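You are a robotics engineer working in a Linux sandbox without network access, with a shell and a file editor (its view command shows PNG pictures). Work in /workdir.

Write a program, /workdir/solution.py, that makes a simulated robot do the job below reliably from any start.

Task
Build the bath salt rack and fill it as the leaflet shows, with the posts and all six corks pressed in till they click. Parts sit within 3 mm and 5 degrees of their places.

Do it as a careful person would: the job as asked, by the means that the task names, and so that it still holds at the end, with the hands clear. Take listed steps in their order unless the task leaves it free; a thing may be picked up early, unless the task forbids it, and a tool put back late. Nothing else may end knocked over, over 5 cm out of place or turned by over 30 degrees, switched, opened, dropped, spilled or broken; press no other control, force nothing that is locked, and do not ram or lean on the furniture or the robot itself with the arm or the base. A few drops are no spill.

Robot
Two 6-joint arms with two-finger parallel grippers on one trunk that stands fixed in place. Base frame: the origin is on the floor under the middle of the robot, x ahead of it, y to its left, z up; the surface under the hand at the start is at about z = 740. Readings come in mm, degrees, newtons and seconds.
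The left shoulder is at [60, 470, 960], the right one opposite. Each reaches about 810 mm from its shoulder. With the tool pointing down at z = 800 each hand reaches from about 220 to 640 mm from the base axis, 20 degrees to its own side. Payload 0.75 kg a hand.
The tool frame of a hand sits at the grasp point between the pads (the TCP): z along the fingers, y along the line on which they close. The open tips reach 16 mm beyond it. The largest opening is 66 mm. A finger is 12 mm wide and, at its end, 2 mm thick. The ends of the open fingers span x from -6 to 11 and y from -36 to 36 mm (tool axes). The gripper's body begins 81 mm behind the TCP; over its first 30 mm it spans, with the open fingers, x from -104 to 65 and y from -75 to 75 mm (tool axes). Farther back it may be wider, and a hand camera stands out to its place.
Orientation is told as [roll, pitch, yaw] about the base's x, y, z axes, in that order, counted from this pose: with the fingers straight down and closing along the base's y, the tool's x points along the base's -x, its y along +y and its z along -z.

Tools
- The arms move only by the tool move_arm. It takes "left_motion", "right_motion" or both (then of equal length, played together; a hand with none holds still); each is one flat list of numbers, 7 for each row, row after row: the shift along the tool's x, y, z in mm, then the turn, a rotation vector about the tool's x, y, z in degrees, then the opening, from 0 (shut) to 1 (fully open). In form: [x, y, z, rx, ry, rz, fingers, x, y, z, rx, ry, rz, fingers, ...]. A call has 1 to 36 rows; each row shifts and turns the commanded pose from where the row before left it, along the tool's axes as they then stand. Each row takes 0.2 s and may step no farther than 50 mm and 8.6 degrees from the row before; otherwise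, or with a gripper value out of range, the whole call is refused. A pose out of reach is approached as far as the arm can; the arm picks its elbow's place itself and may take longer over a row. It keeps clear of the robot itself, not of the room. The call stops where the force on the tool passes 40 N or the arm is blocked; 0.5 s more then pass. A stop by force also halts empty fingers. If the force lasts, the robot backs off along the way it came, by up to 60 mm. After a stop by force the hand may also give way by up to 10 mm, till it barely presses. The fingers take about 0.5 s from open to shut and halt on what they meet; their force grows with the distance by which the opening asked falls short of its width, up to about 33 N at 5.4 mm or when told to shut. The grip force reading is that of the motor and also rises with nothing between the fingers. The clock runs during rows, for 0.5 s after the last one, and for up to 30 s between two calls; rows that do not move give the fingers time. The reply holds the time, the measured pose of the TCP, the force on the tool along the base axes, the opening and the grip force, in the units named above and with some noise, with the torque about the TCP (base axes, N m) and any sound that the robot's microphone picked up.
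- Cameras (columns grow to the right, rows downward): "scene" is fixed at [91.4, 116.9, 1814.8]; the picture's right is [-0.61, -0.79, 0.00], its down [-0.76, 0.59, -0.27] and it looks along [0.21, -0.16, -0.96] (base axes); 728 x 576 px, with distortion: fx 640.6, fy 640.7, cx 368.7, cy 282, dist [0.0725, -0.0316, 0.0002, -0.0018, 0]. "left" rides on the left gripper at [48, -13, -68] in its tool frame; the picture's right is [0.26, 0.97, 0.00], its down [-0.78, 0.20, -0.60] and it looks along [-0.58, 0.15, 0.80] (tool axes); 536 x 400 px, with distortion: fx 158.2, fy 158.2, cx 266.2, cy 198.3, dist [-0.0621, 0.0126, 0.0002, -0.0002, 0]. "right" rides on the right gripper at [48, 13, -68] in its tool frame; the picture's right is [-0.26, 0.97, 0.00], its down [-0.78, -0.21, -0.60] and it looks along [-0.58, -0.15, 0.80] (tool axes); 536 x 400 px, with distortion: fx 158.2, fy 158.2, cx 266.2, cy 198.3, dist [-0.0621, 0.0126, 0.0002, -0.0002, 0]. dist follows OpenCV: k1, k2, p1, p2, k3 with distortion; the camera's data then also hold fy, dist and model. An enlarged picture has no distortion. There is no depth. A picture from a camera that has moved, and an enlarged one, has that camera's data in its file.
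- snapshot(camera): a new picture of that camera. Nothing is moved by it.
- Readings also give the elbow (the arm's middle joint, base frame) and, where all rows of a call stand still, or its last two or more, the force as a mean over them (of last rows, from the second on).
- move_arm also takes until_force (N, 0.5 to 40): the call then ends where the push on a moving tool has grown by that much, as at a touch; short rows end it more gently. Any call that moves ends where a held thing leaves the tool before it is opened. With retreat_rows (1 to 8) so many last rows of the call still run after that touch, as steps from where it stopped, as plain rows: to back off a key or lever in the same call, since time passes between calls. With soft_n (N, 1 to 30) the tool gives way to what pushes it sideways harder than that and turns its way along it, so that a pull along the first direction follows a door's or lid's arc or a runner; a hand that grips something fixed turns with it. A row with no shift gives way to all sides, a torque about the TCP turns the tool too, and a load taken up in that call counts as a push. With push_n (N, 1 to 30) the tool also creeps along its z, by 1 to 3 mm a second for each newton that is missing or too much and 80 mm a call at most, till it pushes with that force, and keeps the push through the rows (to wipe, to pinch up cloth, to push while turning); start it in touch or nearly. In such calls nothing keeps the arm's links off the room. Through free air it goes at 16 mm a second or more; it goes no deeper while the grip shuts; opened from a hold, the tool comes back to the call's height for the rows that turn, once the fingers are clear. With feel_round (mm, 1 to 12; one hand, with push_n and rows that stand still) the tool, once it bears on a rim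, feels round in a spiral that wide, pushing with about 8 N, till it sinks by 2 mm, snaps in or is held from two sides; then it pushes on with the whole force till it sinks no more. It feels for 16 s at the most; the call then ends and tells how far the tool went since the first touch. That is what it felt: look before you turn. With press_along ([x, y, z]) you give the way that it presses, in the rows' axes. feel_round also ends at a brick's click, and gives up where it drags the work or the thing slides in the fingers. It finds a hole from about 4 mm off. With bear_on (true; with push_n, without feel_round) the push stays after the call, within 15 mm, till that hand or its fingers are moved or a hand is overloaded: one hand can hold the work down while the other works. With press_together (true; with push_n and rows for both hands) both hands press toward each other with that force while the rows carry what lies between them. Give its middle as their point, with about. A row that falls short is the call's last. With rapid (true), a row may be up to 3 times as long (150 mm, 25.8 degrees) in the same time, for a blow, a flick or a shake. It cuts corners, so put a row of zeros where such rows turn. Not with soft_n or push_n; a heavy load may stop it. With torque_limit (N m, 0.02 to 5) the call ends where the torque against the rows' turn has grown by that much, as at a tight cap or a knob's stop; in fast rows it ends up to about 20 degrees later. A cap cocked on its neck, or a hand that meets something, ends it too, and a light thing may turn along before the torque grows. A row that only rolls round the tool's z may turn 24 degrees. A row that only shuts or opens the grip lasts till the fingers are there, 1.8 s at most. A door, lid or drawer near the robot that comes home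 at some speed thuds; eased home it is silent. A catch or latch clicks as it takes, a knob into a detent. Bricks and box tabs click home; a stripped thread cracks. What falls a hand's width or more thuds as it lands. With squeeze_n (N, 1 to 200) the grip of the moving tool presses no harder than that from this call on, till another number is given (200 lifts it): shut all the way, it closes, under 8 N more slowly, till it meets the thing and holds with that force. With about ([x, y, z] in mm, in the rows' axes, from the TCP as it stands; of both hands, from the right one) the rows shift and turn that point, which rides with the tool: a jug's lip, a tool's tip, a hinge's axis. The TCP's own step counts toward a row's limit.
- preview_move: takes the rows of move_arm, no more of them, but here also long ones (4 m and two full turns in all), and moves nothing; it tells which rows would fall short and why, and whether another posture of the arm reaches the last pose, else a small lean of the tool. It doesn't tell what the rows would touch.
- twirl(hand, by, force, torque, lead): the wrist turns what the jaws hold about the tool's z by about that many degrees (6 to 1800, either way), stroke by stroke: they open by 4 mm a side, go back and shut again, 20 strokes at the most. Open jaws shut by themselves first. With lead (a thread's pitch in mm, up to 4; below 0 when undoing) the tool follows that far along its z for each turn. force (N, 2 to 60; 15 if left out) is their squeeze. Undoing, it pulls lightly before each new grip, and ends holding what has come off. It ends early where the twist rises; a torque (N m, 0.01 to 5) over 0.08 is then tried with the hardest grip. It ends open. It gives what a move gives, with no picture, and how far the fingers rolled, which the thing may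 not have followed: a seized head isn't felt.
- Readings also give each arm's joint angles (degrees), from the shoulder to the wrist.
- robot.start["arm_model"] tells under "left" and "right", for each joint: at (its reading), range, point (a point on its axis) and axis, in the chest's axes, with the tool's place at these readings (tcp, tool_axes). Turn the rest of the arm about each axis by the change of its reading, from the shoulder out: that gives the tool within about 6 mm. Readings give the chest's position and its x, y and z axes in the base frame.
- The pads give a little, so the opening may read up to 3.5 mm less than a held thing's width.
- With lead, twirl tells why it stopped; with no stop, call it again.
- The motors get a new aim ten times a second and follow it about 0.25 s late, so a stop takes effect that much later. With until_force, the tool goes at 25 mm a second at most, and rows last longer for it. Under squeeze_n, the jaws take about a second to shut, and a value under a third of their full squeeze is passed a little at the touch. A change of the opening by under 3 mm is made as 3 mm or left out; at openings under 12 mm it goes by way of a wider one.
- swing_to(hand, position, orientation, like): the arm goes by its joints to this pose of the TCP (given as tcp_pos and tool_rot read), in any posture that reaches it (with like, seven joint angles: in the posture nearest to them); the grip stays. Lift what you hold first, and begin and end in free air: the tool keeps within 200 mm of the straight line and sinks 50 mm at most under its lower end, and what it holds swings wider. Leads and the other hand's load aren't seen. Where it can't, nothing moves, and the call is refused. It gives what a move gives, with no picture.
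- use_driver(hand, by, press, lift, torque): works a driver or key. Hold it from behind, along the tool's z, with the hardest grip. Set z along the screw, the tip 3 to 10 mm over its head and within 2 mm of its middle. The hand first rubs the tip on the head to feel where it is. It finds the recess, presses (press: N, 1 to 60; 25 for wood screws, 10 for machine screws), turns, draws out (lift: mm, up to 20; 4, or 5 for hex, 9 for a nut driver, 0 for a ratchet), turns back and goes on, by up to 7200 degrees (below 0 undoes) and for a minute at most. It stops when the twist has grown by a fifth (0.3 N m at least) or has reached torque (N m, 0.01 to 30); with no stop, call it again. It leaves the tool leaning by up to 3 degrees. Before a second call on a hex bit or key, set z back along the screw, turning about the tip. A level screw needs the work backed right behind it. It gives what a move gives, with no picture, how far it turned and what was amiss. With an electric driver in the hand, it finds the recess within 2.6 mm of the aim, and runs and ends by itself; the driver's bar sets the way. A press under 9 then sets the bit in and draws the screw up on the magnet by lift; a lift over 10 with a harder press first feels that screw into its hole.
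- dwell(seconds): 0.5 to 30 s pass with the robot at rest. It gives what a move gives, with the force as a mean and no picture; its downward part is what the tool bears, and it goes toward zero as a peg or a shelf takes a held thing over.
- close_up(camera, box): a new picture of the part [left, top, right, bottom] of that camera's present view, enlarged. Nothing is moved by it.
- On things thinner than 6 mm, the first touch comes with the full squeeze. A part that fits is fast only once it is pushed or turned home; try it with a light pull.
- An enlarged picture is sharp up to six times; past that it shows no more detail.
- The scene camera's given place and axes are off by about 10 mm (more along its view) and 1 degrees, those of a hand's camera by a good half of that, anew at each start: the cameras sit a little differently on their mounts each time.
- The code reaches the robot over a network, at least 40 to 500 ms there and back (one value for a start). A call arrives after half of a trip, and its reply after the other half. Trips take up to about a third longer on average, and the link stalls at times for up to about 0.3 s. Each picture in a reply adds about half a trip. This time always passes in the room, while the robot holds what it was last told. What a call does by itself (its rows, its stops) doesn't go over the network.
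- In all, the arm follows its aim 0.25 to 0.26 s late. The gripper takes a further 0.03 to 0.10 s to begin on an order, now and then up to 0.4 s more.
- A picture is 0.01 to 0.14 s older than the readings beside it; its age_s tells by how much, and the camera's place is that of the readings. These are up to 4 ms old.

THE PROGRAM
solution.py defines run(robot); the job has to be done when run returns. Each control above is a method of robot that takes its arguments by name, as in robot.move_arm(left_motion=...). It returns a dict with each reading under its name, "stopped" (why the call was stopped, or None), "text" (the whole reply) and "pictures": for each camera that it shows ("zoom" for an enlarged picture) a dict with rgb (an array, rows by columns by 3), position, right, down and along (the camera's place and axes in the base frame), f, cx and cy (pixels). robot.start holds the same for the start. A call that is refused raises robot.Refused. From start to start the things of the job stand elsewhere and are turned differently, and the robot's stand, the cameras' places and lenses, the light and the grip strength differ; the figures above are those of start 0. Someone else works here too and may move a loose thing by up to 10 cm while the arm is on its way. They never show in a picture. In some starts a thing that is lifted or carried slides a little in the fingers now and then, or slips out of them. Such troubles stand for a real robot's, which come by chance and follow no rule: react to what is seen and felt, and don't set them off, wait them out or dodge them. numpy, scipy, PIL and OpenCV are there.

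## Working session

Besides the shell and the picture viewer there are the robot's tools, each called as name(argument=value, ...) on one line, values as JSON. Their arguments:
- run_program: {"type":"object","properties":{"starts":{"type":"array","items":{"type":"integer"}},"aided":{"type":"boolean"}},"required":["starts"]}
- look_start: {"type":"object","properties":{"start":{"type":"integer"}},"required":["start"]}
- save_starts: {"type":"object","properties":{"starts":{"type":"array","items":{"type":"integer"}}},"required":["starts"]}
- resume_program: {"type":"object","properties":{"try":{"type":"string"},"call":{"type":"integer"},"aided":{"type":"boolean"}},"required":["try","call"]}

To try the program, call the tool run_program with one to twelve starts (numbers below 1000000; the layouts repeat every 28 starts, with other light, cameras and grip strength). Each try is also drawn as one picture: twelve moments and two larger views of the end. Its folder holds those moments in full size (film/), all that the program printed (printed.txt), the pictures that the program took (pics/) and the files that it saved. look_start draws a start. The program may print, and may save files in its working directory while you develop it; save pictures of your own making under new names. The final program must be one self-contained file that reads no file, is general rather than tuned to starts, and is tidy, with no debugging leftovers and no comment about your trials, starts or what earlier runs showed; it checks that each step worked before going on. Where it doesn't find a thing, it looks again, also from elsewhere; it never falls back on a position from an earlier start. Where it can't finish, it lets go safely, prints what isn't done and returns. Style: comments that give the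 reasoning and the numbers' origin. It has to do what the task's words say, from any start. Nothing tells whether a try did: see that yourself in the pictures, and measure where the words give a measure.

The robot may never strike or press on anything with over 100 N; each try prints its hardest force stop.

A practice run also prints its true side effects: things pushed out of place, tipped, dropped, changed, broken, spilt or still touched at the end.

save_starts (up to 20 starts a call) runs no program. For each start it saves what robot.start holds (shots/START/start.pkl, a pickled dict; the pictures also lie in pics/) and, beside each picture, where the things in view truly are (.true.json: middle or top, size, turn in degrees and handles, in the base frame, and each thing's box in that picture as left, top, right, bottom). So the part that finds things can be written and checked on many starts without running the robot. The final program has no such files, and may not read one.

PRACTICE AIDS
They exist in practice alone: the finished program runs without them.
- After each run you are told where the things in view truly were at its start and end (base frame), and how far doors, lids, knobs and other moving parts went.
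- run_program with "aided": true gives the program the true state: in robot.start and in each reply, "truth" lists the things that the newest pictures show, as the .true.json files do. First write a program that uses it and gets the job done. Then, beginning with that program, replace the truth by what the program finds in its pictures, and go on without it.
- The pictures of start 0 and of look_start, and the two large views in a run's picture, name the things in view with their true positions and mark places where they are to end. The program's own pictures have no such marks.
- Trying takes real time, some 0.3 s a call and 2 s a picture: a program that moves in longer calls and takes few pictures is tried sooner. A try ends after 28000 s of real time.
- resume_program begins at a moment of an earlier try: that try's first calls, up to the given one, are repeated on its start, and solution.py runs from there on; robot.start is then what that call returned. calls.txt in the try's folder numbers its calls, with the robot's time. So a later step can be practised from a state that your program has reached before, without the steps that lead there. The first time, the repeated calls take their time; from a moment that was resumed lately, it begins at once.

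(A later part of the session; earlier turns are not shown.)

```bash
cd /workdir && cat src/50_hand* src/60_world*
```

```text
class Trouble(Exception):
    """A step did not work out; whoever catches this looks again and tries anew."""


class Lost(Trouble):
    def __init__(self, thing):
        super().__init__(f'the {thing.name} is not where it was')
        self.thing = thing


class Stuck(Trouble):
    """The load has to be put down and taken anew."""


class Hand:
    """One arm with its gripper and camera.  Poses are true ones: the readings, put right by the errors."""
    STIFFNESS = np.radians([43, 265, 227, 10.4, 37, 10.4]) * 1000   # N mm a degree: this arm type's servo gains
    PACE = np.array([6, 6, 7, 14, 10, 14])                          # most degrees a row, in free air
    MOST_STRETCH = 597.0                                            # shoulder to wrist; straight at 606

    def __init__(self, robot, side):
        self.robot, self.side = robot, side
        self.sign = 1 if side == 'left' else -1
        self.link = Linkage(robot.start['arm_model'][side], np.array(robot.start['chest position']))
        self.errors = np.zeros(18)              # of the joints' zeros, of the shoulder's pose, and what is left
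        self.trim = np.zeros(6)                 # how far each joint has lately had to be aimed off
        self.held, self.grip = None, None       # a thing, and its pose in the tool frame
        self.span = 0.0                         # its width there
        self.origin, self.target = None, None   # the seats that it came from and that it is going to
        self.heard = ''
        self._read(robot.start)
        self.command, self.opening = self.reading.copy(), FULL_OPENING
        self.lens = Picture(robot.start['pictures'][side])
        self.mount = self.given_mount = inverse(self.reading) @ self.lens.T
        self.mount_match = 0.6                  # a fit of the camera's place has to beat this
        self.body = np.concatenate([lattice(part, 16) for part in BODY_PARTS]
                                   + [lattice(CAMERA_BOX, 13) + self.mount[1, 3] * Y])

    # ---- where the hand is

    def _read(self, reply):
        roll, pitch, yaw = reply[self.side + '_tool_rot']
        self.width = reply[self.side + '_gripper_width']
        self.force = np.array(reply[self.side + '_ft_force'])
        self.update(pose(reply[self.side + '_tcp_pos'], turn(yaw * Z) @ turn(pitch * Y) @ turn(roll * X) @ FINGERS_DOWN))

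    def update(self, reading=None):
        self.reading = self.reading if reading is None else reading
        self.base = nudged(pose(self.link.shoulder), self.errors[6:12]) @ pose(-self.link.shoulder)
        self.q = self.link.angles(self.reading)
        self.T = self.pose_at(self.q)
        if self.held:
            self.held.T = self.T @ self.grip

    def pose_at(self, q):
        return nudged(self.base @ self.link.forward(q + self.errors[:6]), self.errors[12:])

    def _as_built(self, T):
        return inverse(self.base) @ nudged(T, -self.errors[12:])

    def angles(self, T):
        return self.link.angles(self._as_built(T)) - self.errors[:6]

    def sensitivity(self):
        """How the tool shifts and turns with each of the errors."""
        J, base = self.link.jacobian(self.q), np.eye(6)
        base[:3, 3:] = np.radians(np.cross(np.eye(3), self.T[:3, 3] - self.link.shoulder)).T
        return np.c_[np.r_[np.radians(J[:3]), J[3:]], base, np.eye(6)]

    def spare_reach(self, T):
        return self.MOST_STRETCH - self.link.stretch(self._as_built(T))

    def drawn_in(self, T):
        """T, moved toward the shoulder if it is out of reach."""
        wrist = apply(T, -self.link.hand * Z)
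        return shifted(T, unit(wrist - self.link.shoulder) * min(0, self.spare_reach(T) - 4))

    def awkwardness(self, T):
        """0 for an easy posture; infinite out of reach, near a joint's end, or with the wrist straight."""
        spare = self.spare_reach(T)
        if not 0 < spare < 370:
            return np.inf
        q = self.angles(T)
        leeway = np.minimum(q - self.link.limits[:, 0], self.link.limits[:, 1] - q)
        if np.any(leeway < (10, 4, 10, 10, 10, 10)) or q[4] < 16:
            return np.inf
        # A nearly straight arm is hard to aim in height.
        return (max(0, 12 - spare) / 8 + max(0, 40 - spare) / 45 + max(0, 10 - leeway[1]) / 6
                + max(0, 35 - q[4]) / 10 + max(0, abs(q[3]) - 45) / 60 + max(0, abs(q[5]) - 100) / 100)

    # ---- moving

    def _play(self, commands):
        """Sends commanded poses, one a row, and raises Trouble if the arm stops early."""
        rows, last = [], self.command
        for T in commands:
            step = inverse(last) @ T
            shift, spin = step[:3, 3], turn_of(step)
            n = int(max(norm(shift) / 48, norm(spin) / 8.3)) + 1
            rows += [[*(turn(-spin * i / n) @ shift / n), *(spin / n), self.opening / FULL_OPENING] for i in range(n)]
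            last = T
        self.command, sent = last, self.command
        for first in range(0, len(rows), 36):
            flat = [float(v) for row in rows[first:first + 36] for v in row]
            try:
                reply = self.robot.move_arm(**{self.side + '_motion': flat})
            except self.robot.Refused as refusal:
                self.command = sent
                raise Trouble(f'the {self.side} arm refused: {refusal}')
            for row in rows[first:first + 36]:
                sent = sent @ pose(row[:3], turn(row[3:6]))
            self._read(reply)
            self.heard += ' '.join(line for line in reply['text'].splitlines() if line.startswith('heard'))
            if reply['stopped'] or 'commanded pose is now' in reply['text']:
                self.command = self.reading.copy()
                raise Trouble(f"the {self.side} arm stopped: {reply['stopped'] or 'a row fell short'}")
            if 'out of reach' in reply['text']:
                self._anchor(reply)
                raise Trouble(f'the {self.side} arm fell short')

    def _anchor(self, reply):
        """After a row has fallen short nothing tells where the command stands, so it is set to the reading."""
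        self.command = self.reading.copy()
        try:
            self._read(self.robot.swing_to(hand=self.side, position=reply[self.side + '_tcp_pos'],
                                           orientation=reply[self.side + '_tool_rot'], like=reply[self.side + '_joint angles']))
        except self.robot.Refused:
            self.command = self.link.forward(self.q + self.sag(self.q))

    # The next two were measured by coming to a dozen postures from both sides.  Only the shoulder's
    # figures change much: they grow with the lever of the gripper's weight.

    def _lever(self, q):
        return norm((apply(self.link.forward(q), -110 * Z) - self.link.shoulder)[:2])

    def friction(self, q):
        """The degrees by which each joint trails its aim."""
        return np.array([0.12, 0.05 + 0.0015 * self._lever(q), 0.35, 0.2, 0.2, 0.15])

    def sag(self, q):
        """The degrees by which each joint must be aimed off to come to rest at q."""
        return np.array([0, 0.95 - 0.0029 * self._lever(q), -0.15, 0.4, -0.15, -0.2]) + self.trim

    def give(self, q, point, force):
        """The degrees by which each joint must be aimed off to bear with a force (N) at a point of the tool.

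        Aiming the tool straight on instead would push sideways too, since the arm is softer some ways.
        """
        return self.link.jacobian(q, apply(self.link.forward(q), point))[:3].T @ force / self.STIFFNESS

    def aim(self, aims):
        """Plays joint aims, one set a row, with the sag on top."""
        self._play([self.link.forward(q + self.sag(q)) for q in aims])

    def _leads(self, path):
        """For each row, what friction takes from each joint, going by the way that it last moved."""
        last, way, leads = self.q, np.zeros(6), []
        for q in path:
            moves = np.abs(q - last) > 0.08
            way, last = np.where(moves, np.sign(q - last), way), np.where(moves, q, last)
            leads.append(way * self.friction(q))
        return np.array(leads)

    def run(self, path, free=True):
        """Follows joint angles, one set a row.  In free air the miss at the end goes into the trim."""
        aims = list(path + self._leads(path))
        # At the end the lead is taken back, so that nothing creeps while a picture is taken.
        self.aim(aims + [aims[-1]] * 2 + [path[-1]])
        if free:
            self.trim += 0.4 * np.clip(path[-1] - self.q, -1, 1)

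    def line(self, start, end, speed):
        """The joint angles of a straight way, at that many mm a second."""
        step = difference(end, start)
        n = int(max(norm(step[:3]), 3 * norm(step[3:])) / (0.2 * speed)) + 1
        return [self.angles(nudged(start, step * (i + 1) / n)) for i in range(n)]

    def swing(self, start, end):
        """The joint angles of a way that is straight for the joints, and eased at both ends."""
        a, b = self.angles(start), self.angles(end)
        n = int(np.max(np.abs(b - a) / self.PACE) * np.pi / 2) + 2
        return [a + (b - a) * (1 - np.cos(np.pi * (i + 1) / n)) / 2 for i in range(n)]

    def glide(self, T, speed=50.0, free=True):
        self.run(self.line(self.T, T, speed), free)

    def tremble(self, q):
        """Stays at q with a dying tremor that breaks the joints' friction, so that none sticks short."""
        self.aim([q + size * self.friction(q) for size in np.linspace(2.0, 0.8, 8) * (-1) ** np.arange(8)] + [q])

    def settle(self, T, points, within=1.5):
        """Goes to T and corrects until the points (tool frame) are that near their aims."""
        trim = self.trim.copy()
        if norm(difference(T, self.T)[:3]) > 4:
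            self.glide(T)
        q, held_up = self.angles(T), 0
        for i in range(5):
            miss = apply(T, points) - apply(self.T, points)
            trace('    settle', miss.ravel(), difference(T, self.T)[3:], self.trim)
            if np.linalg.norm(miss * (1, 1, 0.7), axis=-1).max() < within:
                return
            # In free air the hand stops up to a centimetre too high now and then, but not time after time.
            held_up = (held_up + 1) * (np.min(miss[..., 2]) < -3.5)
            if held_up > 2 or (i and np.min(miss[..., 2]) < -15):
                self.trim = trim
                self.relax()
                raise Trouble(f'the {self.side} hand rests on something')
            self.tremble(q)
            self.trim += 0.5 * np.clip(q - self.q, -1, 1)
        trace('    settle', (apply(T, points) - apply(self.T, points)).ravel(), 'gave up')

    def stroke(self, poses, point, forces):
        """Goes through poses, one a row, while a point of the tool bears with a force (N) for each."""
        path = [self.angles(T) for T in poses]
        self.aim([q + lead + self.give(q, point, force) for q, lead, force in zip(path, self._leads(path), forces)])

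    def bear(self, T, point, force):
        """Stays at T and lets the push of a point of the tool grow to that force (N), straight down."""
        q = self.angles(T)
        give = self.give(q, point, -force * Z)
        now = self.link.angles(self.command) - self.sag(q)
        goal = q + give + np.clip(give, -self.friction(q), self.friction(q))
        self.aim([now + (goal - now) * share for share in (0.35, 0.7, 1, 1)])

    def relax(self):
        """Takes the load off the joints where they stand."""
        self.aim([self.q] * 2)

    def rise(self, by, speed=50.0):
        self.glide(self.drawn_in(shifted(self.T, by * Z)), speed, free=False)

    def open_to(self, opening):
        self.opening = float(np.clip(opening, 0, FULL_OPENING))
        self._play([self.command] * 3)

    # ---- looking

    def picture(self, around=None):
        """A new picture; enlarged, if points are given, so that it just holds them."""
        if around is None:
            data = self.robot.snapshot(camera=self.side)['pictures'][self.side]
        else:
            self.lens.T, size = self.T @ self.mount, self.lens.size
            pixels = np.clip(self.lens.project(around), 0, size)
            low, high = pixels.min(axis=0), pixels.max(axis=0)
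            half = size / 2 * np.clip(np.max((high - low + 12) / size), 1 / 5, 0.6)
            middle = np.clip((low + high) / 2, half, size - half)
            box = [int(v) for v in np.r_[middle - half, middle + half]]
            data = self.robot.close_up(camera=self.side, box=box)['pictures']['zoom']
        picture = Picture(data)
        self.update(picture.T @ inverse(self.given_mount))
        picture.T = self.T @ self.mount
        picture.blind = finger_mask(picture, self.T, self.width, 1.5)
        return picture

    def calibrate_camera(self):
        """The camera may sit 2 cm off its given place, most along its view.  The open fingers tell where it is."""
        tips = np.concatenate([finger_points([(0, 0, 24), (16, 14, -20), (-18, 0, -25)], self.width, s) for s in (1, -1)])
        pictures = [self.picture(), self.picture(apply(self.T, tips))]
        for picture in pictures:
            picture.T, picture.blind = self.given_mount, 0 * picture.blind
        spread = np.kron(np.eye(2), self.given_mount[:3, :3]) * [5, 5, 10, 0.35, 0.35, 0.35]
        # The fingers' inner edges make a false fit that reaches 0.8, so the search is run many times.
        fit = max((Fit(pictures, [finger_outline(self.width)], [], self.given_mount[:3, 3], spread) for _ in range(16)),
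                  key=lambda fit: fit.match)
        trace('mount', self.side, fit.match, fit.spread @ fit.state)
        if fit.match > self.mount_match:
            self.mount, self.mount_match = inverse(fit.move) @ self.given_mount, fit.match
        return self.mount_match > 0.83


# ----------------------------------------------------------------------------------------------
# What is known of the table.
# ----------------------------------------------------------------------------------------------
class World:
    """The things, and one Kalman filter for the arms' errors and the places of the three big things.

    The big things lie flat on the table, so every sight of one also tells the camera's tilt and height.
    """
    # The task gives a hand's error as some millimetres and 2 to 6 degrees.  Fits from many postures put
    # the degrees in the wrist's zeros and the millimetres in the shoulder's place, and leave about 1 mm.
    ARM_DOUBT = np.array([0.5, 0.4, 0.4, 2.2, 2.2, 2.2] + [7, 7, 3, 0.2, 0.2, 0] + [1.0, 1.0, 1.0, 0.25, 0.25, 0.2])

    def __init__(self, robot):
        self.hands = [Hand(robot, 'left'), Hand(robot, 'right')]
        self.left, self.right = self.hands
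        self.things = []
        self.edge = None                        # the table's front edge, as a pose on the cork board
        self.bare = np.zeros(GRID.shape[:2], bool)      # where the table behind the boards was seen bare
        self.elbow_room = None                  # for each cell, how far off a stranger may then stand
        self.covariance = np.diag(np.r_[self.ARM_DOUBT, self.ARM_DOUBT, np.zeros(9)] ** 2)
        self.last_look = {hand: hand.reading for hand in self.hands}

    def all(self, kind):
        return [thing for thing in self.things if thing.kind == kind]

    def the(self, kind):
        return next(iter(self.all(kind)), None)

    def family(self, base):
        return [thing for thing in self.things if thing is base or thing.on is base]

    def besides(self, things):
        return [thing for thing in self.things if thing not in things]

    def _slots(self, owner):
        if owner in self.hands:
            return 18 * self.hands.index(owner) + np.arange(18)
        return 36 + 3 * ON_TABLE.index(owner.kind) + np.arange(3)

    def put(self, base, T):
        move = T @ inverse(base.T)
        for thing in self.family(base):
            thing.T = move @ thing.T

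    def unsettle(self, base, mm, degrees):
        """Notes that a big thing may have been shifted and turned by about so much."""
        slots = self._slots(base)
        self.covariance[slots, slots] += np.array([mm, mm, degrees]) ** 2

    def _forget_posture(self, hand):
        """The last six errors hold only near the posture in which they were seen."""
        travel = difference(hand.reading, self.last_look[hand])
        self.last_look[hand] = hand.reading
        keep, slots = np.exp(-0.02 - norm(travel[:3]) / 300 - norm(travel[3:]) / 60), self._slots(hand)[12:]
        self.covariance[slots] *= keep
        self.covariance[:, slots] *= keep
        self.covariance[slots, slots] += (1 - keep ** 2) * self.ARM_DOUBT[12:] ** 2
        return (keep - 1) * hand.errors[12:]

    def _sight(self, hand, base):
        """How a big thing shifts and turns in the hand's view, about the tool, with each of the errors."""
        A = np.zeros((6, len(self.covariance)))
        A[:, self._slots(hand)] = -hand.sensitivity()
        A[:, self._slots(base)] = np.c_[np.eye(6)[:, :2], np.r_[np.radians(np.cross(Z, (hand.T - base.T)[:3, 3])), Z]]
        return A

    def spotted(self, hand, base, T):
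        """Puts a big thing where a search by colour saw it, which is good to 7 mm and 3 degrees in the hand's view."""
        self.put(base, T)
        slots = self._slots(base)
        self.covariance[slots], self.covariance[:, slots] = 0, 0
        self.unsettle(base, 60, 12)
        ray = base.T[:3, 3] - hand.T[:3, 3]
        across = np.cross(unit(ray), [X, Y])
        H = np.r_[np.c_[across, np.radians(np.cross(ray, across))], [np.r_[0 * Z, Z]]] @ self._sight(hand, base)
        HP = H @ self.covariance
        self.covariance -= HP.T @ np.linalg.solve(HP @ H.T + np.diag([7.0, 7.0, 3.0]) ** 2, HP)

    def locate(self, hand, pictures, base, least=0.5):
        """Fits a big thing, with all that sits on it, and shares the surprise between it and the arm."""
        self._correct(hand, pictures, np.r_[np.zeros(12), self._forget_posture(hand)])
        seen_from, pivot, A = hand.T, hand.T[:3, 3], self._sight(hand, base)
        family, before, best, covariance = self.family(base), base.T, None, self.covariance
        # If it isn't where it was left, it was pushed: the arm's errors don't jump.
        for mm, degrees in ((0, 0), (2.5, 1), (7, 3)):
            wider = covariance.copy()
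            wider[self._slots(base), self._slots(base)] += np.array([mm, mm, degrees]) ** 2
            fit = Fit(pictures, family, self.besides(family), pivot, np.linalg.cholesky(A @ wider @ A.T))
            self.put(base, before)
            if fit.count > 30 and fit.match > (best.match + 0.04 if best else least):
                best, self.covariance = fit, wider
            if best and best.match > 0.72:
                break
        if best and base.kind == 'foot' and (pictures[0].whole or norm(best.spread[:2]) > 5):
            best = self._against_neighbours(best, base)
        trace('  locate', hand.side, base.name, round((best or fit).match, 2), int(fit.count), best and best.spread @ best.state, best and np.linalg.norm(best.spread, axis=1))
        if best is None:
            show(pictures[-1], family, self.besides(family), 'lost')
            return False
        S = A @ self.covariance @ A.T
        gain = self.covariance @ A.T @ np.linalg.inv(S)
        change = gain @ best.spread @ best.state
        self.covariance += gain @ (best.doubt - S) @ gain.T
        for big in self.things:
            if big.kind in ON_TABLE:
                dx, dy, dyaw = change[self._slots(big)]
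                self.put(big, flat_pose(big.T[0, 3] + dx, big.T[1, 3] + dy, heading(big.T[:, 0]) + dyaw))
        for each in self.hands:
            self._correct(each, pictures if each is hand else [], change[self._slots(each)])
        # The filter is linear; what it leaves over is taken up here, so that the camera sees the thing as fitted.
        exact = base.T @ inverse(best.move @ before) @ seen_from
        self._correct(hand, pictures, np.r_[np.zeros(12), difference(exact, hand.T)])
        show(pictures[-1], family, self.besides(family), base.kind)
        return True

    def _against_neighbours(self, fit, foot):
        """The rack's holes repeat, so a fit may be one off.  Returns the right one, or None if that is too far."""
        before = foot.T
        for way in (PITCH, -PITCH):
            start = shifted(fit.move, way * before[:3, 1])
            self.put(foot, start @ before)
            rival = Fit(fit.pictures, fit.things, fit.others, fit.pivot, fit.spread)
            self.put(foot, before)
            trace('    rival', fit.match, rival.match, rival.count)
            if rival.count > 30 and rival.match > fit.match + 0.03:
                rival.move = rival.move @ start
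                rival.state = np.linalg.solve(fit.spread, difference(rival.move @ pose(fit.pivot), pose(fit.pivot)))
                return rival if norm(rival.state) < 5 else None
        return fit

    def look(self, hand, base, points, wide=False):
        """Takes an enlarged picture of some points and measures a big thing by it, or else by a whole one."""
        pictures = [hand.picture(points)]
        if wide or not self.locate(hand, pictures, base):
            pictures.insert(0, hand.picture())
            if not self.locate(hand, pictures, base):
                raise Lost(base)
        return pictures

    def in_view(self, hand, T, base):
        """How many of a big thing's edge points the camera would see past the load, with the tool at T."""
        lens = hand.lens
        lens.T = T @ hand.mount
        lens.blind = finger_mask(lens, T, hand.width, 1.5)
        return Edges(lens, self.family(base), [Thing(hand.held.kind, T @ hand.grip)]).weight.sum()

    @staticmethod
    def _correct(hand, pictures, change):
        before = hand.T
        hand.errors += change
        hand.update()
        for picture in pictures:
            picture.T = hand.T @ inverse(before) @ picture.T

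    def refine(self, pictures, thing, spread, pivot=None, axes=None, starts=(), least=0.45):
        """Fits one small thing; spread is along the axes, by default its own.  A poor fit leaves it where it was.

        starts: steps along those axes from which it is tried as well.  A long thing looks much the
        same when it is slid along itself, so a fit that lies far off counts only if it is clearly better.
        """
        before, best = thing.T, (-1.0, None, None)
        axes = np.kron(np.eye(2), thing.T[:3, :3] if axes is None else axes)
        pivot = thing.middle if pivot is None else pivot
        for i, step in enumerate([np.zeros(6)] * 3 + list(starts)):
            thing.T = nudged(pose(pivot), axes @ step) @ pose(-pivot) @ before
            fit = Fit(pictures, [thing], self.besides([thing]), pivot, axes * spread, search=i > 0)
            far = min(1, norm(step / spread + fit.state) ** 2 / 9)
            best = max(best, (fit.match * (fit.count > 12) - 0.07 * far, thing.T, fit), key=lambda trial: trial[0])
            if i and best[0] > 0.78:
                break
        thing.T = best[1]
        trace('  refine', thing.name, round(best[2].match, 2), int(best[2].count), axes.T @ difference(thing.T @ inverse(before) @ pose(pivot), pose(pivot)), np.sqrt(np.diag(best[2].doubt)))
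        show(pictures[-1], [thing], self.besides([thing]), thing.kind)
        thing.T = best[1] if best[0] > least else before
        return best[0] > least

    # ---- room to move

    def on_table(self, points):
        """How far points lie within the table's front edge."""
        return apply(inverse(self.the('cork board').T @ self.edge), points)[..., 0]

    def room_behind(self, points):
        """How far points are from the strangers behind the boards, which are kept clear of as a whole.

        The leaflet starts 2 cm behind the boards and leans back by 30 degrees; beside it, past the
        cork board, stand things up to 16 cm high, a hand's width back.
        """
        board = self.the('cork board')
        if board is None or board.T[2, 3] < 0:
            return points[:, 2] - TABLE_Z - 165
        x = points[:, 0] - board.T[0, 3] - 100
        y, z = points[:, 1] - board.T[1, 3], points[:, 2] - TABLE_Z
        room = np.minimum(np.maximum(0.87 * (15 - x) + 0.5 * z, 75 - y), np.maximum(60 - x, z - 165))
        if self.elbow_room is None:
            return room
        cells = np.clip(np.rint((points - GRID[0, 0])[:, :2] / CELL).astype(int), 0, np.array(self.bare.shape) - 1)
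        return np.maximum(room, self.elbow_room[cells[:, 0], cells[:, 1]])

    def note_bare(self, bare):
        self.bare, self.elbow_room = self.bare | bare, None
        free = self.bare | (self.room_behind(GRID.reshape(-1, 3) + TABLE_Z * Z) > 0).reshape(bare.shape)
        self.elbow_room = np.where(free, CELL * cv2.distanceTransform(free.astype(np.uint8), cv2.DIST_L2, 5) - 8, -np.inf)

    def clearance(self, hand, T, width, skip=(), load=False):
        """The least gap between the gripper at T (with its load, if asked) and anything else, up to 40 mm."""
        parts = [finger_points(FINGER_CLOUD, width, side) for side in (1, -1)]
        if load and hand.held:
            parts.append(apply(hand.grip, hand.held.shape.fixed[::4, 0]))
        points = apply(T, np.concatenate(parts + [hand.body]))
        gaps = np.min([points[:, 2] - TABLE_Z, self.room_behind(points), trunk_gap(points)], axis=0)
        for thing in self.things:
            if thing is not hand.held and thing not in skip:
                near = np.sum((points - thing.middle) ** 2, axis=1) < (thing.shape.radius + 45) ** 2
                if near.any():
                    gaps[near] = np.minimum(gaps[near], thing.shape.distance(apply(inverse(thing.T), points[near])))
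        gaps[-len(hand.body):] -= 6                 # the body is known less well than the fingers
        return min(40.0, float(gaps.min()))

    def travel(self, hand, T):
        """Goes to T by the lowest way that keeps 25 mm clear, or as clear as its ends are."""
        start, width = hand.T, max(hand.width, hand.opening)
        ends = [self.clearance(hand, end, width, load=True) for end in (start, T)]
        best = None
        for up, down in sorted(((a, b) for a in (0, 40, 80, 130, 190) for b in (0, 40, 80, 130, 190)), key=sum):
            high = [hand.drawn_in(shifted(end, rise * Z)) if rise else end for end, rise in ((start, up), (T, down))]
            legs = [hand.line(start, high[0], 120) if up else [], hand.swing(*high),
                    hand.line(high[1], T, 120) if down else []]
            path, short = sum(legs, []), 0.0
            if min(q[4] for q in path) < min(10, hand.q[4] - 2) or np.abs(np.diff([hand.q] + path, axis=0)).max() > 30:
                continue
            for q in path:
                at = hand.pose_at(q)
                # The faster the arm, the more it cuts corners; near the ends it is slow.
                need = min([25.0] + [gap - 1 + 0.25 * norm(at[:2, 3] - end[:2, 3]) for gap, end in zip(ends, (start, T))])
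                short = max(short, need - self.clearance(hand, at, width, load=True))
                if best and short >= best[0]:
                    break
            if best is None or short < best[0]:
                best = short, path, up, down
            if short <= 0:
                break
        if best is None or best[0] > 12:
            raise Trouble(f'the {hand.side} arm has no free way')
        trace(' travel', hand.side, T[:3, 3], best[0], best[2:], len(best[1]), hand.angles(T),
              hand.held and max(angle_between((hand.pose_at(q) @ hand.grip)[:3, 2], Z) for q in best[1]))
        hand.run(best[1])
```

```bash
cd /workdir && cat src/65_survey*; cat dev/debug.py dev/aid.py dev/pre.py exp/full.py
```

```text
# ----------------------------------------------------------------------------------------------
# Finding things.
# ----------------------------------------------------------------------------------------------
def around(thing, margin):
    """The corners of a box round a thing, for framing it."""
    points = apply(thing.T, thing.shape.fixed[:, 0])
    return lattice(np.c_[points.min(axis=0) - margin, points.max(axis=0) + margin], 1e3)


def stock_of(board):
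    """What a board holds in places of its own.  Each is checked before it is taken."""
    if board.kind == 'tube board':
        return [Thing('tube', board.T @ pose((x, y, PLATE)), board) for x, y in TUBE_HOLES]
    if board.kind == 'cork board':
        return ([Thing('post', board.T @ pose((x, y, CORK_STRIP_TOP - POST_LOW)), board) for x, y in POST_HOLES]
                + [Thing('rail', board.T @ pose(RAIL_ON_BOARD), board)])
    return []


class Scout:
    # Points to look at, within the arms' reach: for a board (mirrored for the right one) and for the foot.
    LOOKOUTS = {'tube board': [(420, 280), (480, 160), (380, 380), (520, 300)],
                'cork board': [(420, -280), (480, -160), (380, -380), (520, -300)],
                'foot': [(440, -60), (440, 60), (380, -120), (380, 120), (500, -120), (500, 120)]}
    # Views for loose corks: a point on the cork board, and the tool's azimuth and tilt.
    CORK_VIEWS = [((-50, 20), 0, 15), ((-30, 110), 40, 20), ((70, 0), 0, 0), ((-40, -150), -20, 10),
                  ((-40, 260), 40, 15), ((60, 200), 40, 10), ((-60, 380), 50, 25), ((-20, -300), -20, 10),
                  ((170, 0), 0, 10), ((170, -150), 0, 10)]

    def __init__(self, world):
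        self.world = world
        self.wood = np.array([0.2, 0.35, 5.2])  # the boards' tint and log brightness, till the right camera has seen them

    def park(self, hand):
        """Takes a hand out of the other's way, in front of its own shoulder.  A load stays upright."""
        T = tool_pose((260, hand.sign * 500, 1040), 0, 0)
        if hand.held:
            R = turn(-heading(hand.T[:, 2] - 0.2 * hand.T[:, 0]) * Z) @ hand.T[:3, :3]
            T = pose(T[:3, 3] + (60 + hand.link.hand * R[0, 2]) * X, R)
        if norm(difference(T, hand.T)[:3]) > 40:
            self.world.travel(hand, T)

    def make_way(self, hand):
        self.park(self.world.hands[hand is self.world.left])

    def face(self, hand, point, distance, azimuth=0, tilt=10):
        """Takes an empty hand's camera to that distance from a point, which it then sees beside the fingers.

        They leave the view free from 16 degrees behind the tool's axis to 28 degrees ahead of it.
        """
        options = []
        for a in azimuth + np.arange(-40, 41, 20):
            for t in range(0, 55, 5):
                eye = point - distance * tool_pose(point, a, t + 6)[:3, 2]
                T = tool_pose(eye, a, t) @ pose(-hand.mount[:3, 3])
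                options.append((hand.awkwardness(T) + abs(a - azimuth) / 40 + abs(t - tilt) / 15, T))
        for cost, T in sorted(options, key=lambda option: option[0]):
            if cost < np.inf and not hand.held and self.world.clearance(hand, T, FULL_OPENING) > 25:
                self.make_way(hand)
                hand.opening = FULL_OPENING
                self.world.travel(hand, T)
                return True
        return False

    # ---- the big things

    def prepare(self):
        """Raises both hands clear of the table, and measures their cameras' places."""
        for hand in self.world.hands:
            hand.run(hand.swing(hand.T, tool_pose((300, hand.sign * 300, 1120), 0, 15)))
        for hand in self.world.hands:
            for tilt in (0, 25, 10):
                if hand.calibrate_camera():
                    break
                hand.run(hand.swing(hand.T, tool_pose((300, hand.sign * (300 + 4 * tilt), 1100), 0, tilt)))

    def find_big(self, kind):
        """Searches for a board or the foot from one lookout after another, and measures it from close by."""
        world, base = self.world, self.world.the(kind)
        if base is None:
            base = Thing(kind, pose(-1000 * Z))
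            world.things += [base] + stock_of(base)
        for x, y in self.LOOKOUTS[kind]:
            hand, side = world.left if y > 0 else world.right, np.sign(y) * (kind != 'foot')
            if not self.face(hand, np.array([x, y, TABLE_Z]), 450, 0, 15):
                continue
            picture = hand.picture()
            others = [thing for thing in world.things if thing.kind in ON_TABLE and thing is not base]
            score, T = spot_slab(picture, kind, range(-40, 41, 4) if side else range(-90, 90, 4), others, side)
            trace('spot', kind, float(score), T[:2, 3], heading(T[:, 0]))
            if score < 0.35:
                continue
            world.spotted(hand, base, T @ pose(R=turn(180 * Z * (T[:3, 0] @ base.T[:3, 0] < 0))))
            if world.locate(hand, [picture], base, 0.45) and self.face(hand, base.middle, 330):
                picture = hand.picture(around(base, 15))
                if world.locate(hand, [picture], base, 0.55) and (side or self._turn_label(picture, base)):
                    return picture
        raise Trouble(f'the {kind} is not to be found')

    def compare_arms(self):
        """Lets both hands see the foot, which ties what the one has measured to the other's."""
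        foot = self.world.the('foot')
        for hand in self.world.hands:
            if self.face(hand, foot.middle, 330, -30 * hand.sign):
                if not self.world.locate(hand, [hand.picture(around(foot, 40))], foot):
                    raise Lost(foot)

    def _turn_label(self, picture, foot):
        """Turns the bare foot's frame round if its white label lies at +x.  Its wood is 0.7 more tinted."""
        if self.world.family(foot) != [foot]:
            return True
        tints = []
        for x in (-26, 26):
            pixels = picture.project(apply(foot.T, [(x, y, FOOT_SIZE[2]) for y in range(-36, 37, 2)]))
            seen = picture.shows(pixels)
            tints.append(np.median(picture.sample(picture.tint, pixels)[seen].sum(axis=1)) if seen.sum() > 12 else np.nan)
        if tints[0] > tints[1]:
            foot.T = foot.T @ pose(R=turn(180 * Z))
        return abs(tints[0] - tints[1]) > 0.3

    def name_tubes(self, picture):
        """Gives each tube its salt's name, looking from right above those that this picture doesn't show."""
        world, tubes = self.world, self.world.all('tube')
        hues = [salt_hue(picture, tube, world.things) for tube in tubes]
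        for i, tube in list(enumerate(tubes)) * 2:
            if hues[i] is None and self.face(world.left, tube.at(0, 0, TUBE_LENGTH), 220, -20, 5):
                picture = world.left.picture(around(tube.on, 15))
                if world.locate(world.left, [picture], tube.on):
                    hues = [salt_hue(picture, t, world.things) if hue is None else hue for t, hue in zip(tubes, hues)]
        if None in hues:
            raise Trouble('the colours of the salts are not seen')
        misses = np.abs(wrap(np.subtract.outer(hues, list(HUES.values()))))
        trace('hues', np.array(hues))
        for i, k in zip(*linear_sum_assignment(misses ** 2)):
            tubes[i].name = list(HUES)[k] + ' tube'

    def find_edge(self):
        world, board = self.world, self.world.the('cork board')
        for x, y in ((-120, 200), (-160, 100), (-200, 0), (-260, 0)):
            if self.face(world.right, board.at(x, y, 0), 330, 0, 5):
                picture = world.right.picture()
                edge = front_edge(picture) if world.locate(world.right, [picture], board) else None
                if edge is not None:
                    world.edge = inverse(board.T) @ edge
                    return
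        raise Trouble("the table's edge is not to be found")

    # ---- corks

    def loose_corks(self):
        """Those on the table count as sitting on the cork board too, since they are measured from it."""
        return [cork for cork in self.world.all('cork') if cork.on is self.world.the('cork board')]

    def _add_view(self, views, point, distance, azimuth, tilt, reach):
        """Goes to look at a point on the cork board, and adds what a picture of so many mm round it says."""
        world, hand, board = self.world, self.world.right, self.world.the('cork board')
        if self.face(hand, board.at(*point), distance, azimuth, tilt):
            try:
                picture = world.look(hand, board, board.at(*point) + lattice([(-reach, reach)] * 2 + [(0, 0)], 1e3))[-1]
                views.append(Clues(picture, world.things, self.wood))
                self.wood = views[-1].wood
            except Lost:
                pass
        for view in views:
            view.follow(board)

    def find_corks(self):
        """Forgets the loose corks and searches for them anew, view by view, until all six are known."""
        world, board, views, mistaken = self.world, self.world.the('cork board'), [], []
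        world.things = world.besides(self.loose_corks())
        for (x, y), azimuth, tilt in self.CORK_VIEWS:
            self._add_view(views, (x, y, 10), 330, azimuth, tilt, 170)
            tried = []
            while len(views) > 1 and len(world.all('cork')) < 6 and len(tried) < 16:
                # Only the last views search among the strangers behind the board.
                blobs = [(size, near) for view in views for size, near in view.blobs()
                         if size > 2.5 and all(norm(near - old) > 9 for old in tried + mistaken) and near[2] < TABLE_Z + 70
                         and world.on_table(near) > -8 and (world.room_behind(near[None])[0] > 5 or x > 100)]
                if not blobs:
                    break
                tried.append(max(blobs, key=lambda blob: blob[0])[1])
                merit, cork = identify_cork(views, world.things, tried[-1])
                if merit < 1.0 or world.on_table(cork.middle) < -3:
                    continue
                trace('CORK', merit, cork.middle, angle_between(cork.axis, Z), heading(cork.axis))
                behind = world.room_behind(cork.middle[None])[0] < 40
                cork.on, cork.sure = board, merit > 1.7 and cork.axis[2] > 0.995 and not behind
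                world.things.append(cork)
                if (merit < 1.5 or behind) and not self.examine(cork):
                    mistaken.append(tried[-1])
                for view in views:
                    view.follow(board)
                    view.explain(world.all('cork'))
            if len(world.all('cork')) == 6:
                break
        for view in views: show(view.picture, world.all('cork'), world.besides(world.all('cork')), 'corks')

    def examine(self, cork):
        """Makes sure from close by how a cork lies.  If it isn't there, it is forgotten."""
        world, board = self.world, self.world.the('cork board')
        if world.room_behind(cork.middle[None])[0] < 40:
            self.look_behind(cork)
        near, views = apply(inverse(board.T), cork.middle), []
        world.things.remove(cork)
        for azimuth, distance in ((-25, 190), (35, 190), (0, 260), (20, 300)):
            if len(views) < 2:
                self._add_view(views, near, distance, azimuth, 15, 75)
        record('examine', self, views, board.at(*near))
        merit, found = identify_cork(views, world.things, board.at(*near)) if views else (0, None)
        trace('EXAMINED', merit, found and (found.middle, angle_between(found.axis, Z), heading(found.axis)))
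        if merit > 1.0:
            cork.T, cork.sure = found.T, True
            world.things.append(cork)
            show(views[-1].picture, [cork], world.besides([cork]), 'examined')
        return merit > 1.0

    def look_behind(self, cork):
        """Maps the bare table round a cork that lies near the strangers, so that the hand may go there."""
        world, hand = self.world, self.world.right
        if self.face(hand, cork.middle, 330, 0, 0):
            picture = hand.picture()
            if world.locate(hand, [picture], cork.on):
                bare = (from_above(picture, TABLE_Z)[1] > 0.9) | (np.linalg.norm((GRID - cork.middle)[..., :2], axis=-1) < 28)
                world.note_bare(bare)
                show(picture, [cork], [], 'behind')

    def free_spot(self):
        """A point on the cork board's far side from the rack, with nothing but table 5 cm round it."""
        world, hand, board = self.world, self.world.right, self.world.the('cork board')
        for tilt in (5, 20):
            if self.face(hand, board.at(-30, -200, 0), 300, 0, tilt):
                picture = hand.picture()
                if world.locate(hand, [picture], board):
                    table = from_above(picture, TABLE_Z)[1]
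                    for x, y in ((x, y) for y in (-200, -270, -340) for x in (-70, 0, 70)):
                        spot = board.at(x, y, 0)
                        if np.mean(table[np.linalg.norm((GRID - spot)[..., :2], axis=-1) < 50]) > 0.97:
                            return np.array([x, y, 0.0])
        raise Trouble('there is no free spot on the table')


import os,pickle
np.set_printoptions(suppress=True,linewidth=220,precision=1)
LOG=open('log.txt','w'); NSHOW=[0]; CALLS=[0]
def trace(*a): print(f'[{CALLS[0]}]',*[round(x,2) if isinstance(x,float) else x for x in a],file=LOG,flush=True)
def show(pic,things,others,tag):
    s=1.5;im=cv2.resize(pic.rgb[...,::-1].astype(np.uint8),None,fx=s,fy=s,interpolation=cv2.INTER_CUBIC)
    e=Edges(pic,things,others) if things else None
    if e and e.count:
        o,st=e.nearest(1.5)
        for p,a,b in zip(e.pixels,o,st):
            cv2.circle(im,tuple(int(v) for v in ((p+.5)*s-.5)*4),4,(0,255,0) if b>.25 and abs(a)<1 else (255,80,0),-1,cv2.LINE_AA,2)
    os.makedirs('v',exist_ok=True);NSHOW[0]+=1
    cv2.imwrite(f'v/{CALLS[0]:04d}_{NSHOW[0]%100:02d}_{tag.replace(" ","")}.jpg',im,[cv2.IMWRITE_JPEG_QUALITY,85])
class Spy:
    def __init__(s,r): s.r=r;s.start=r.start;s.Refused=r.Refused;s.truth=r.start.get('truth')
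    def __getattr__(s,n):
        def f(**k):
            CALLS[0]+=1;x=getattr(s.r,n)(**k)
            if 'truth' in x: s.truth=x['truth']
            t=[l for l in x['text'].splitlines() if not l.startswith(('left_','right_','chest','time','stops so','taken')) and 'times; it has' not in l and 'joints allow a turn' not in l]
            if t: trace('      ROBOT:',' | '.join(t))
            return x
        return f
import sys,types
def _reg():
    m=sys.modules.setdefault(Hand.__module__,types.ModuleType(Hand.__module__))
    for k,v in list(globals().items()):
        if isinstance(v,type) and not hasattr(m,k): setattr(m,k,v)
class _P(pickle.Pickler):
    def persistent_id(s,o):
        if isinstance(o,Spy): return 'robot'
        if isinstance(o,type) and globals().get(o.__name__) is o: return o.__name__
def checkpoint(W,tag=''):
    os.makedirs('cp',exist_ok=True);trace('CHECKPOINT',tag)
    with open(f'cp/{CALLS[0]}.pkl','wb') as f: _P(f).dump(W)
def _pic_get(p): return dict(jpg=cv2.imencode('.jpg',p.rgb.astype(np.uint8),[cv2.IMWRITE_JPEG_QUALITY,97,cv2.IMWRITE_JPEG_SAMPLING_FACTOR,cv2.IMWRITE_JPEG_SAMPLING_FACTOR_444])[1],blind=cv2.imencode('.png',(p.blind*255).astype(np.uint8))[1],T=p.T,focal=p.focal,centre=p.centre,dist=p.dist)
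def _pic_set(p,d):
    if 'jpg' not in d: p.__dict__.update(d);p.whole=p.dist.any();return
    T=d['T'];p.__init__(dict(rgb=cv2.imdecode(d['jpg'],1),f=d['focal'][0],fy=d['focal'][1],cx=d['centre'][0],cy=d['centre'][1],dist=d['dist'],right=T[:3,0],down=T[:3,1],along=T[:3,2],position=T[:3,3]))
    p.blind=cv2.imdecode(d['blind'],0).astype(np.float32)/255
Picture.__getstate__=_pic_get;Picture.__setstate__=_pic_set
Clues.__getstate__=lambda c:dict(picture=c.picture,wood=c.wood)
def record(tag,*objs):
    os.makedirs('rec',exist_ok=True)
    with open(f'rec/{CALLS[0]:04d}_{tag}.pkl','wb') as f: _P(f).dump(objs)
def unrecord(f):
    class U(pickle.Unpickler):
        def persistent_load(s,i): return None if i=='robot' else globals()[i]
    return U(open(f,'rb')).load()
def restore(robot,run,n):
    class U(pickle.Unpickler):
        def persistent_load(s,i): return robot if i=='robot' else globals()[i]
    CALLS[0]=n
    return U(open(f'/workdir/runs/{run}/cp/{n}.pkl','rb')).load()
def from_truth(W,tr):
    kinds={'salt rack foot':'foot','rack rail':'rail','salt tube':'tube','rack post':'post','tube cork':'cork'}
    T=[]
    for t in tr:
        k=kinds.get(t['name'])
        if k and not t['tilt']: T.append(Thing(k,flat_pose(*t['centre'][:2],t['yaw']+90,t['foot_top_z'][0])))
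    cb=Thing('cork board',[w for w in T if w.kind=='rail'][0].T@pose(-np.array(RAIL_ON_BOARD)));cb.T[2,3]=740
    u=[w for w in T if w.kind=='tube'];tb=Thing('tube board',pose(np.r_[np.mean([w.T[:2,3] for w in u],0),740],u[0].T[:3,:3]))
    for w in T:
        if w.kind=='tube': w.on=tb
        elif w.T[2,3]>745: w.on=cb
    W.things=T+[cb,tb]
    for k in ON_TABLE: W.unsettle(W.the(k),1,.5)
def tru(robot,name): return [(t['centre'],t['yaw'],t['tilt']) for t in robot.truth if name in t['name']]
def jmove(h,T):
    a,b=h.q,h.angles(T);n=int(np.abs((b-a)/[4,4,4,8,7,8]).max())+1
    h.run([a+(b-a)*(i+1)/n for i in range(n)])
import traceback
_run=run
def run(robot):
    try: body(Spy(robot))
    except Exception as e:
        trace(traceback.format_exc());print('ended',repr(e)[:80])
def body(robot): _run(robot)
```

```bash
cd /workdir && grep -l "left the tool" runs/*/log.txt; grep -n -B14 -A12 "left the tool" runs/027_start95/log.txt | cut -c1-200 | head -60
```

```text
runs/009_start24/log.txt
runs/027_start95/log.txt
215-[129] DONE right post
216-[129] CHECKPOINT rail
217-[129] plan rail right 0.0 20.0 20.0 89.34 [  9.5  50.7  66.9  25.   60.8 -92.9]
218-[129]  travel right [ 587.5 -309.9  821.7] 0.0 (40, 0) 11 [  9.5  46.4  66.   23.9  65.7 -90.7] None
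219-[131]   locate right cork board 0.93 441 [-0.4  0.1  0.1  0.1  0.1 -0.1] [1.3 1.3 1.  0.3 0.3 0.3]
220-[131]   refine rail 0.94 326 [ 0.1 -0.   0.   0.  -0.   0.1] [0.1 0.1 0.2 0.1 0.4 0.1]
221-[132]     settle [ 2.  -1.   0.5] [-0.1 -0.4  0. ] [-0.3 -0.2  0.1 -0.7  0.3  0.1]
222-[133]     settle [-0.9 -1.2 -2.3] [-0.2  0.2 -0.1] [-0.3 -0.1  0.2 -0.7  0.2  0.1]
223-[134]     settle [-0.4 -1.5  0.3] [0.  0.1 0.1] [-0.4 -0.2  0.3 -0.7  0.3 -0. ]
224-[135]     settle [ 1.2 -0.4  0.9] [ 0.  -0.2 -0.4] [-0.4 -0.2  0.2 -0.7  0.2  0.2]
225-[136]   locate right cork board 0.92 322 [-0.5  0.   0.   0.  -0.1 -0.1] [0.6 0.6 0.6 0.2 0.2 0.1]
226-[136]   refine rail 0.92 313 [ 0.   0.  -0.   0.  -0.1 -0. ] [0.  0.1 0.1 0.1 0.3 0. ]
227-[136]   off by [-1.  -1.  -0.9]
228-[137]   width 41.3
229:[138]       ROBOT: stopped in row 8 (right hand): the held thing left the tool; the commanded pose is now the measured one
230:[138] TROUBLE the right arm stopped: stopped in row 8 (right hand): the held thing left the tool; the commanded pose is now the measured one
231-[138] CHECKPOINT trouble
232-[139] DROPPED rail
233-[141]  travel right [ 323.7 -293.7 1101.5] 0.0 (0, 0) 17 [ 38.9 -15.8  99.9  -7.1  84.2  37. ] None
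234-[143] spot cork board 0.7 [ 520. -312.] 0.0
235-[143]   locate right cork board 0.78 578 [ 0.4  4.5 -0.3 -0.   0.1 -0.7] [ 8.2 12.9  1.2  0.3  0.3  2.9]
236-[143]  travel right [ 488.9 -323.8 1003.7] 0.0 (0, 0) 9 [19.8 12.6 84.9 -1.3 73.3 18.5] None
237-[145]   locate right cork board 0.78 1608 [ 1.   1.5  0.  -0.2  0.1  0.1] [1.6 1.9 1.  0.3 0.2 0.3]
238-[145] plan rail right 0.71 20.0 19.97 -90.11 [ 23.2  60.6  47.  -16.5  81.2 116. ]
239-[145]  travel right [ 588.2 -309.4  821.7] 0.0 (0, 0) 13 [ 23.2  56.8  45.7 -16.3  86.1 114.4] None
240-[147]   locate right cork board 0.7 943 [-0.8 -0.3  0.4 -0.1  0.2  0. ] [1.4 1.4 1.1 0.3 0.3 0.3]
241-[147]   refine rail 0.96 327 [-1.5 -0.4 -0.1  0.1 -0.1  1.2] [0.1 0.1 0.2 0.1 0.4 0.1]
242-[148]     settle [-0.4  1.6 -1.7] [ 0.  -0.   0.1] [-0.1  0.4 -0.1 -0.4  0.2  0.1]
```

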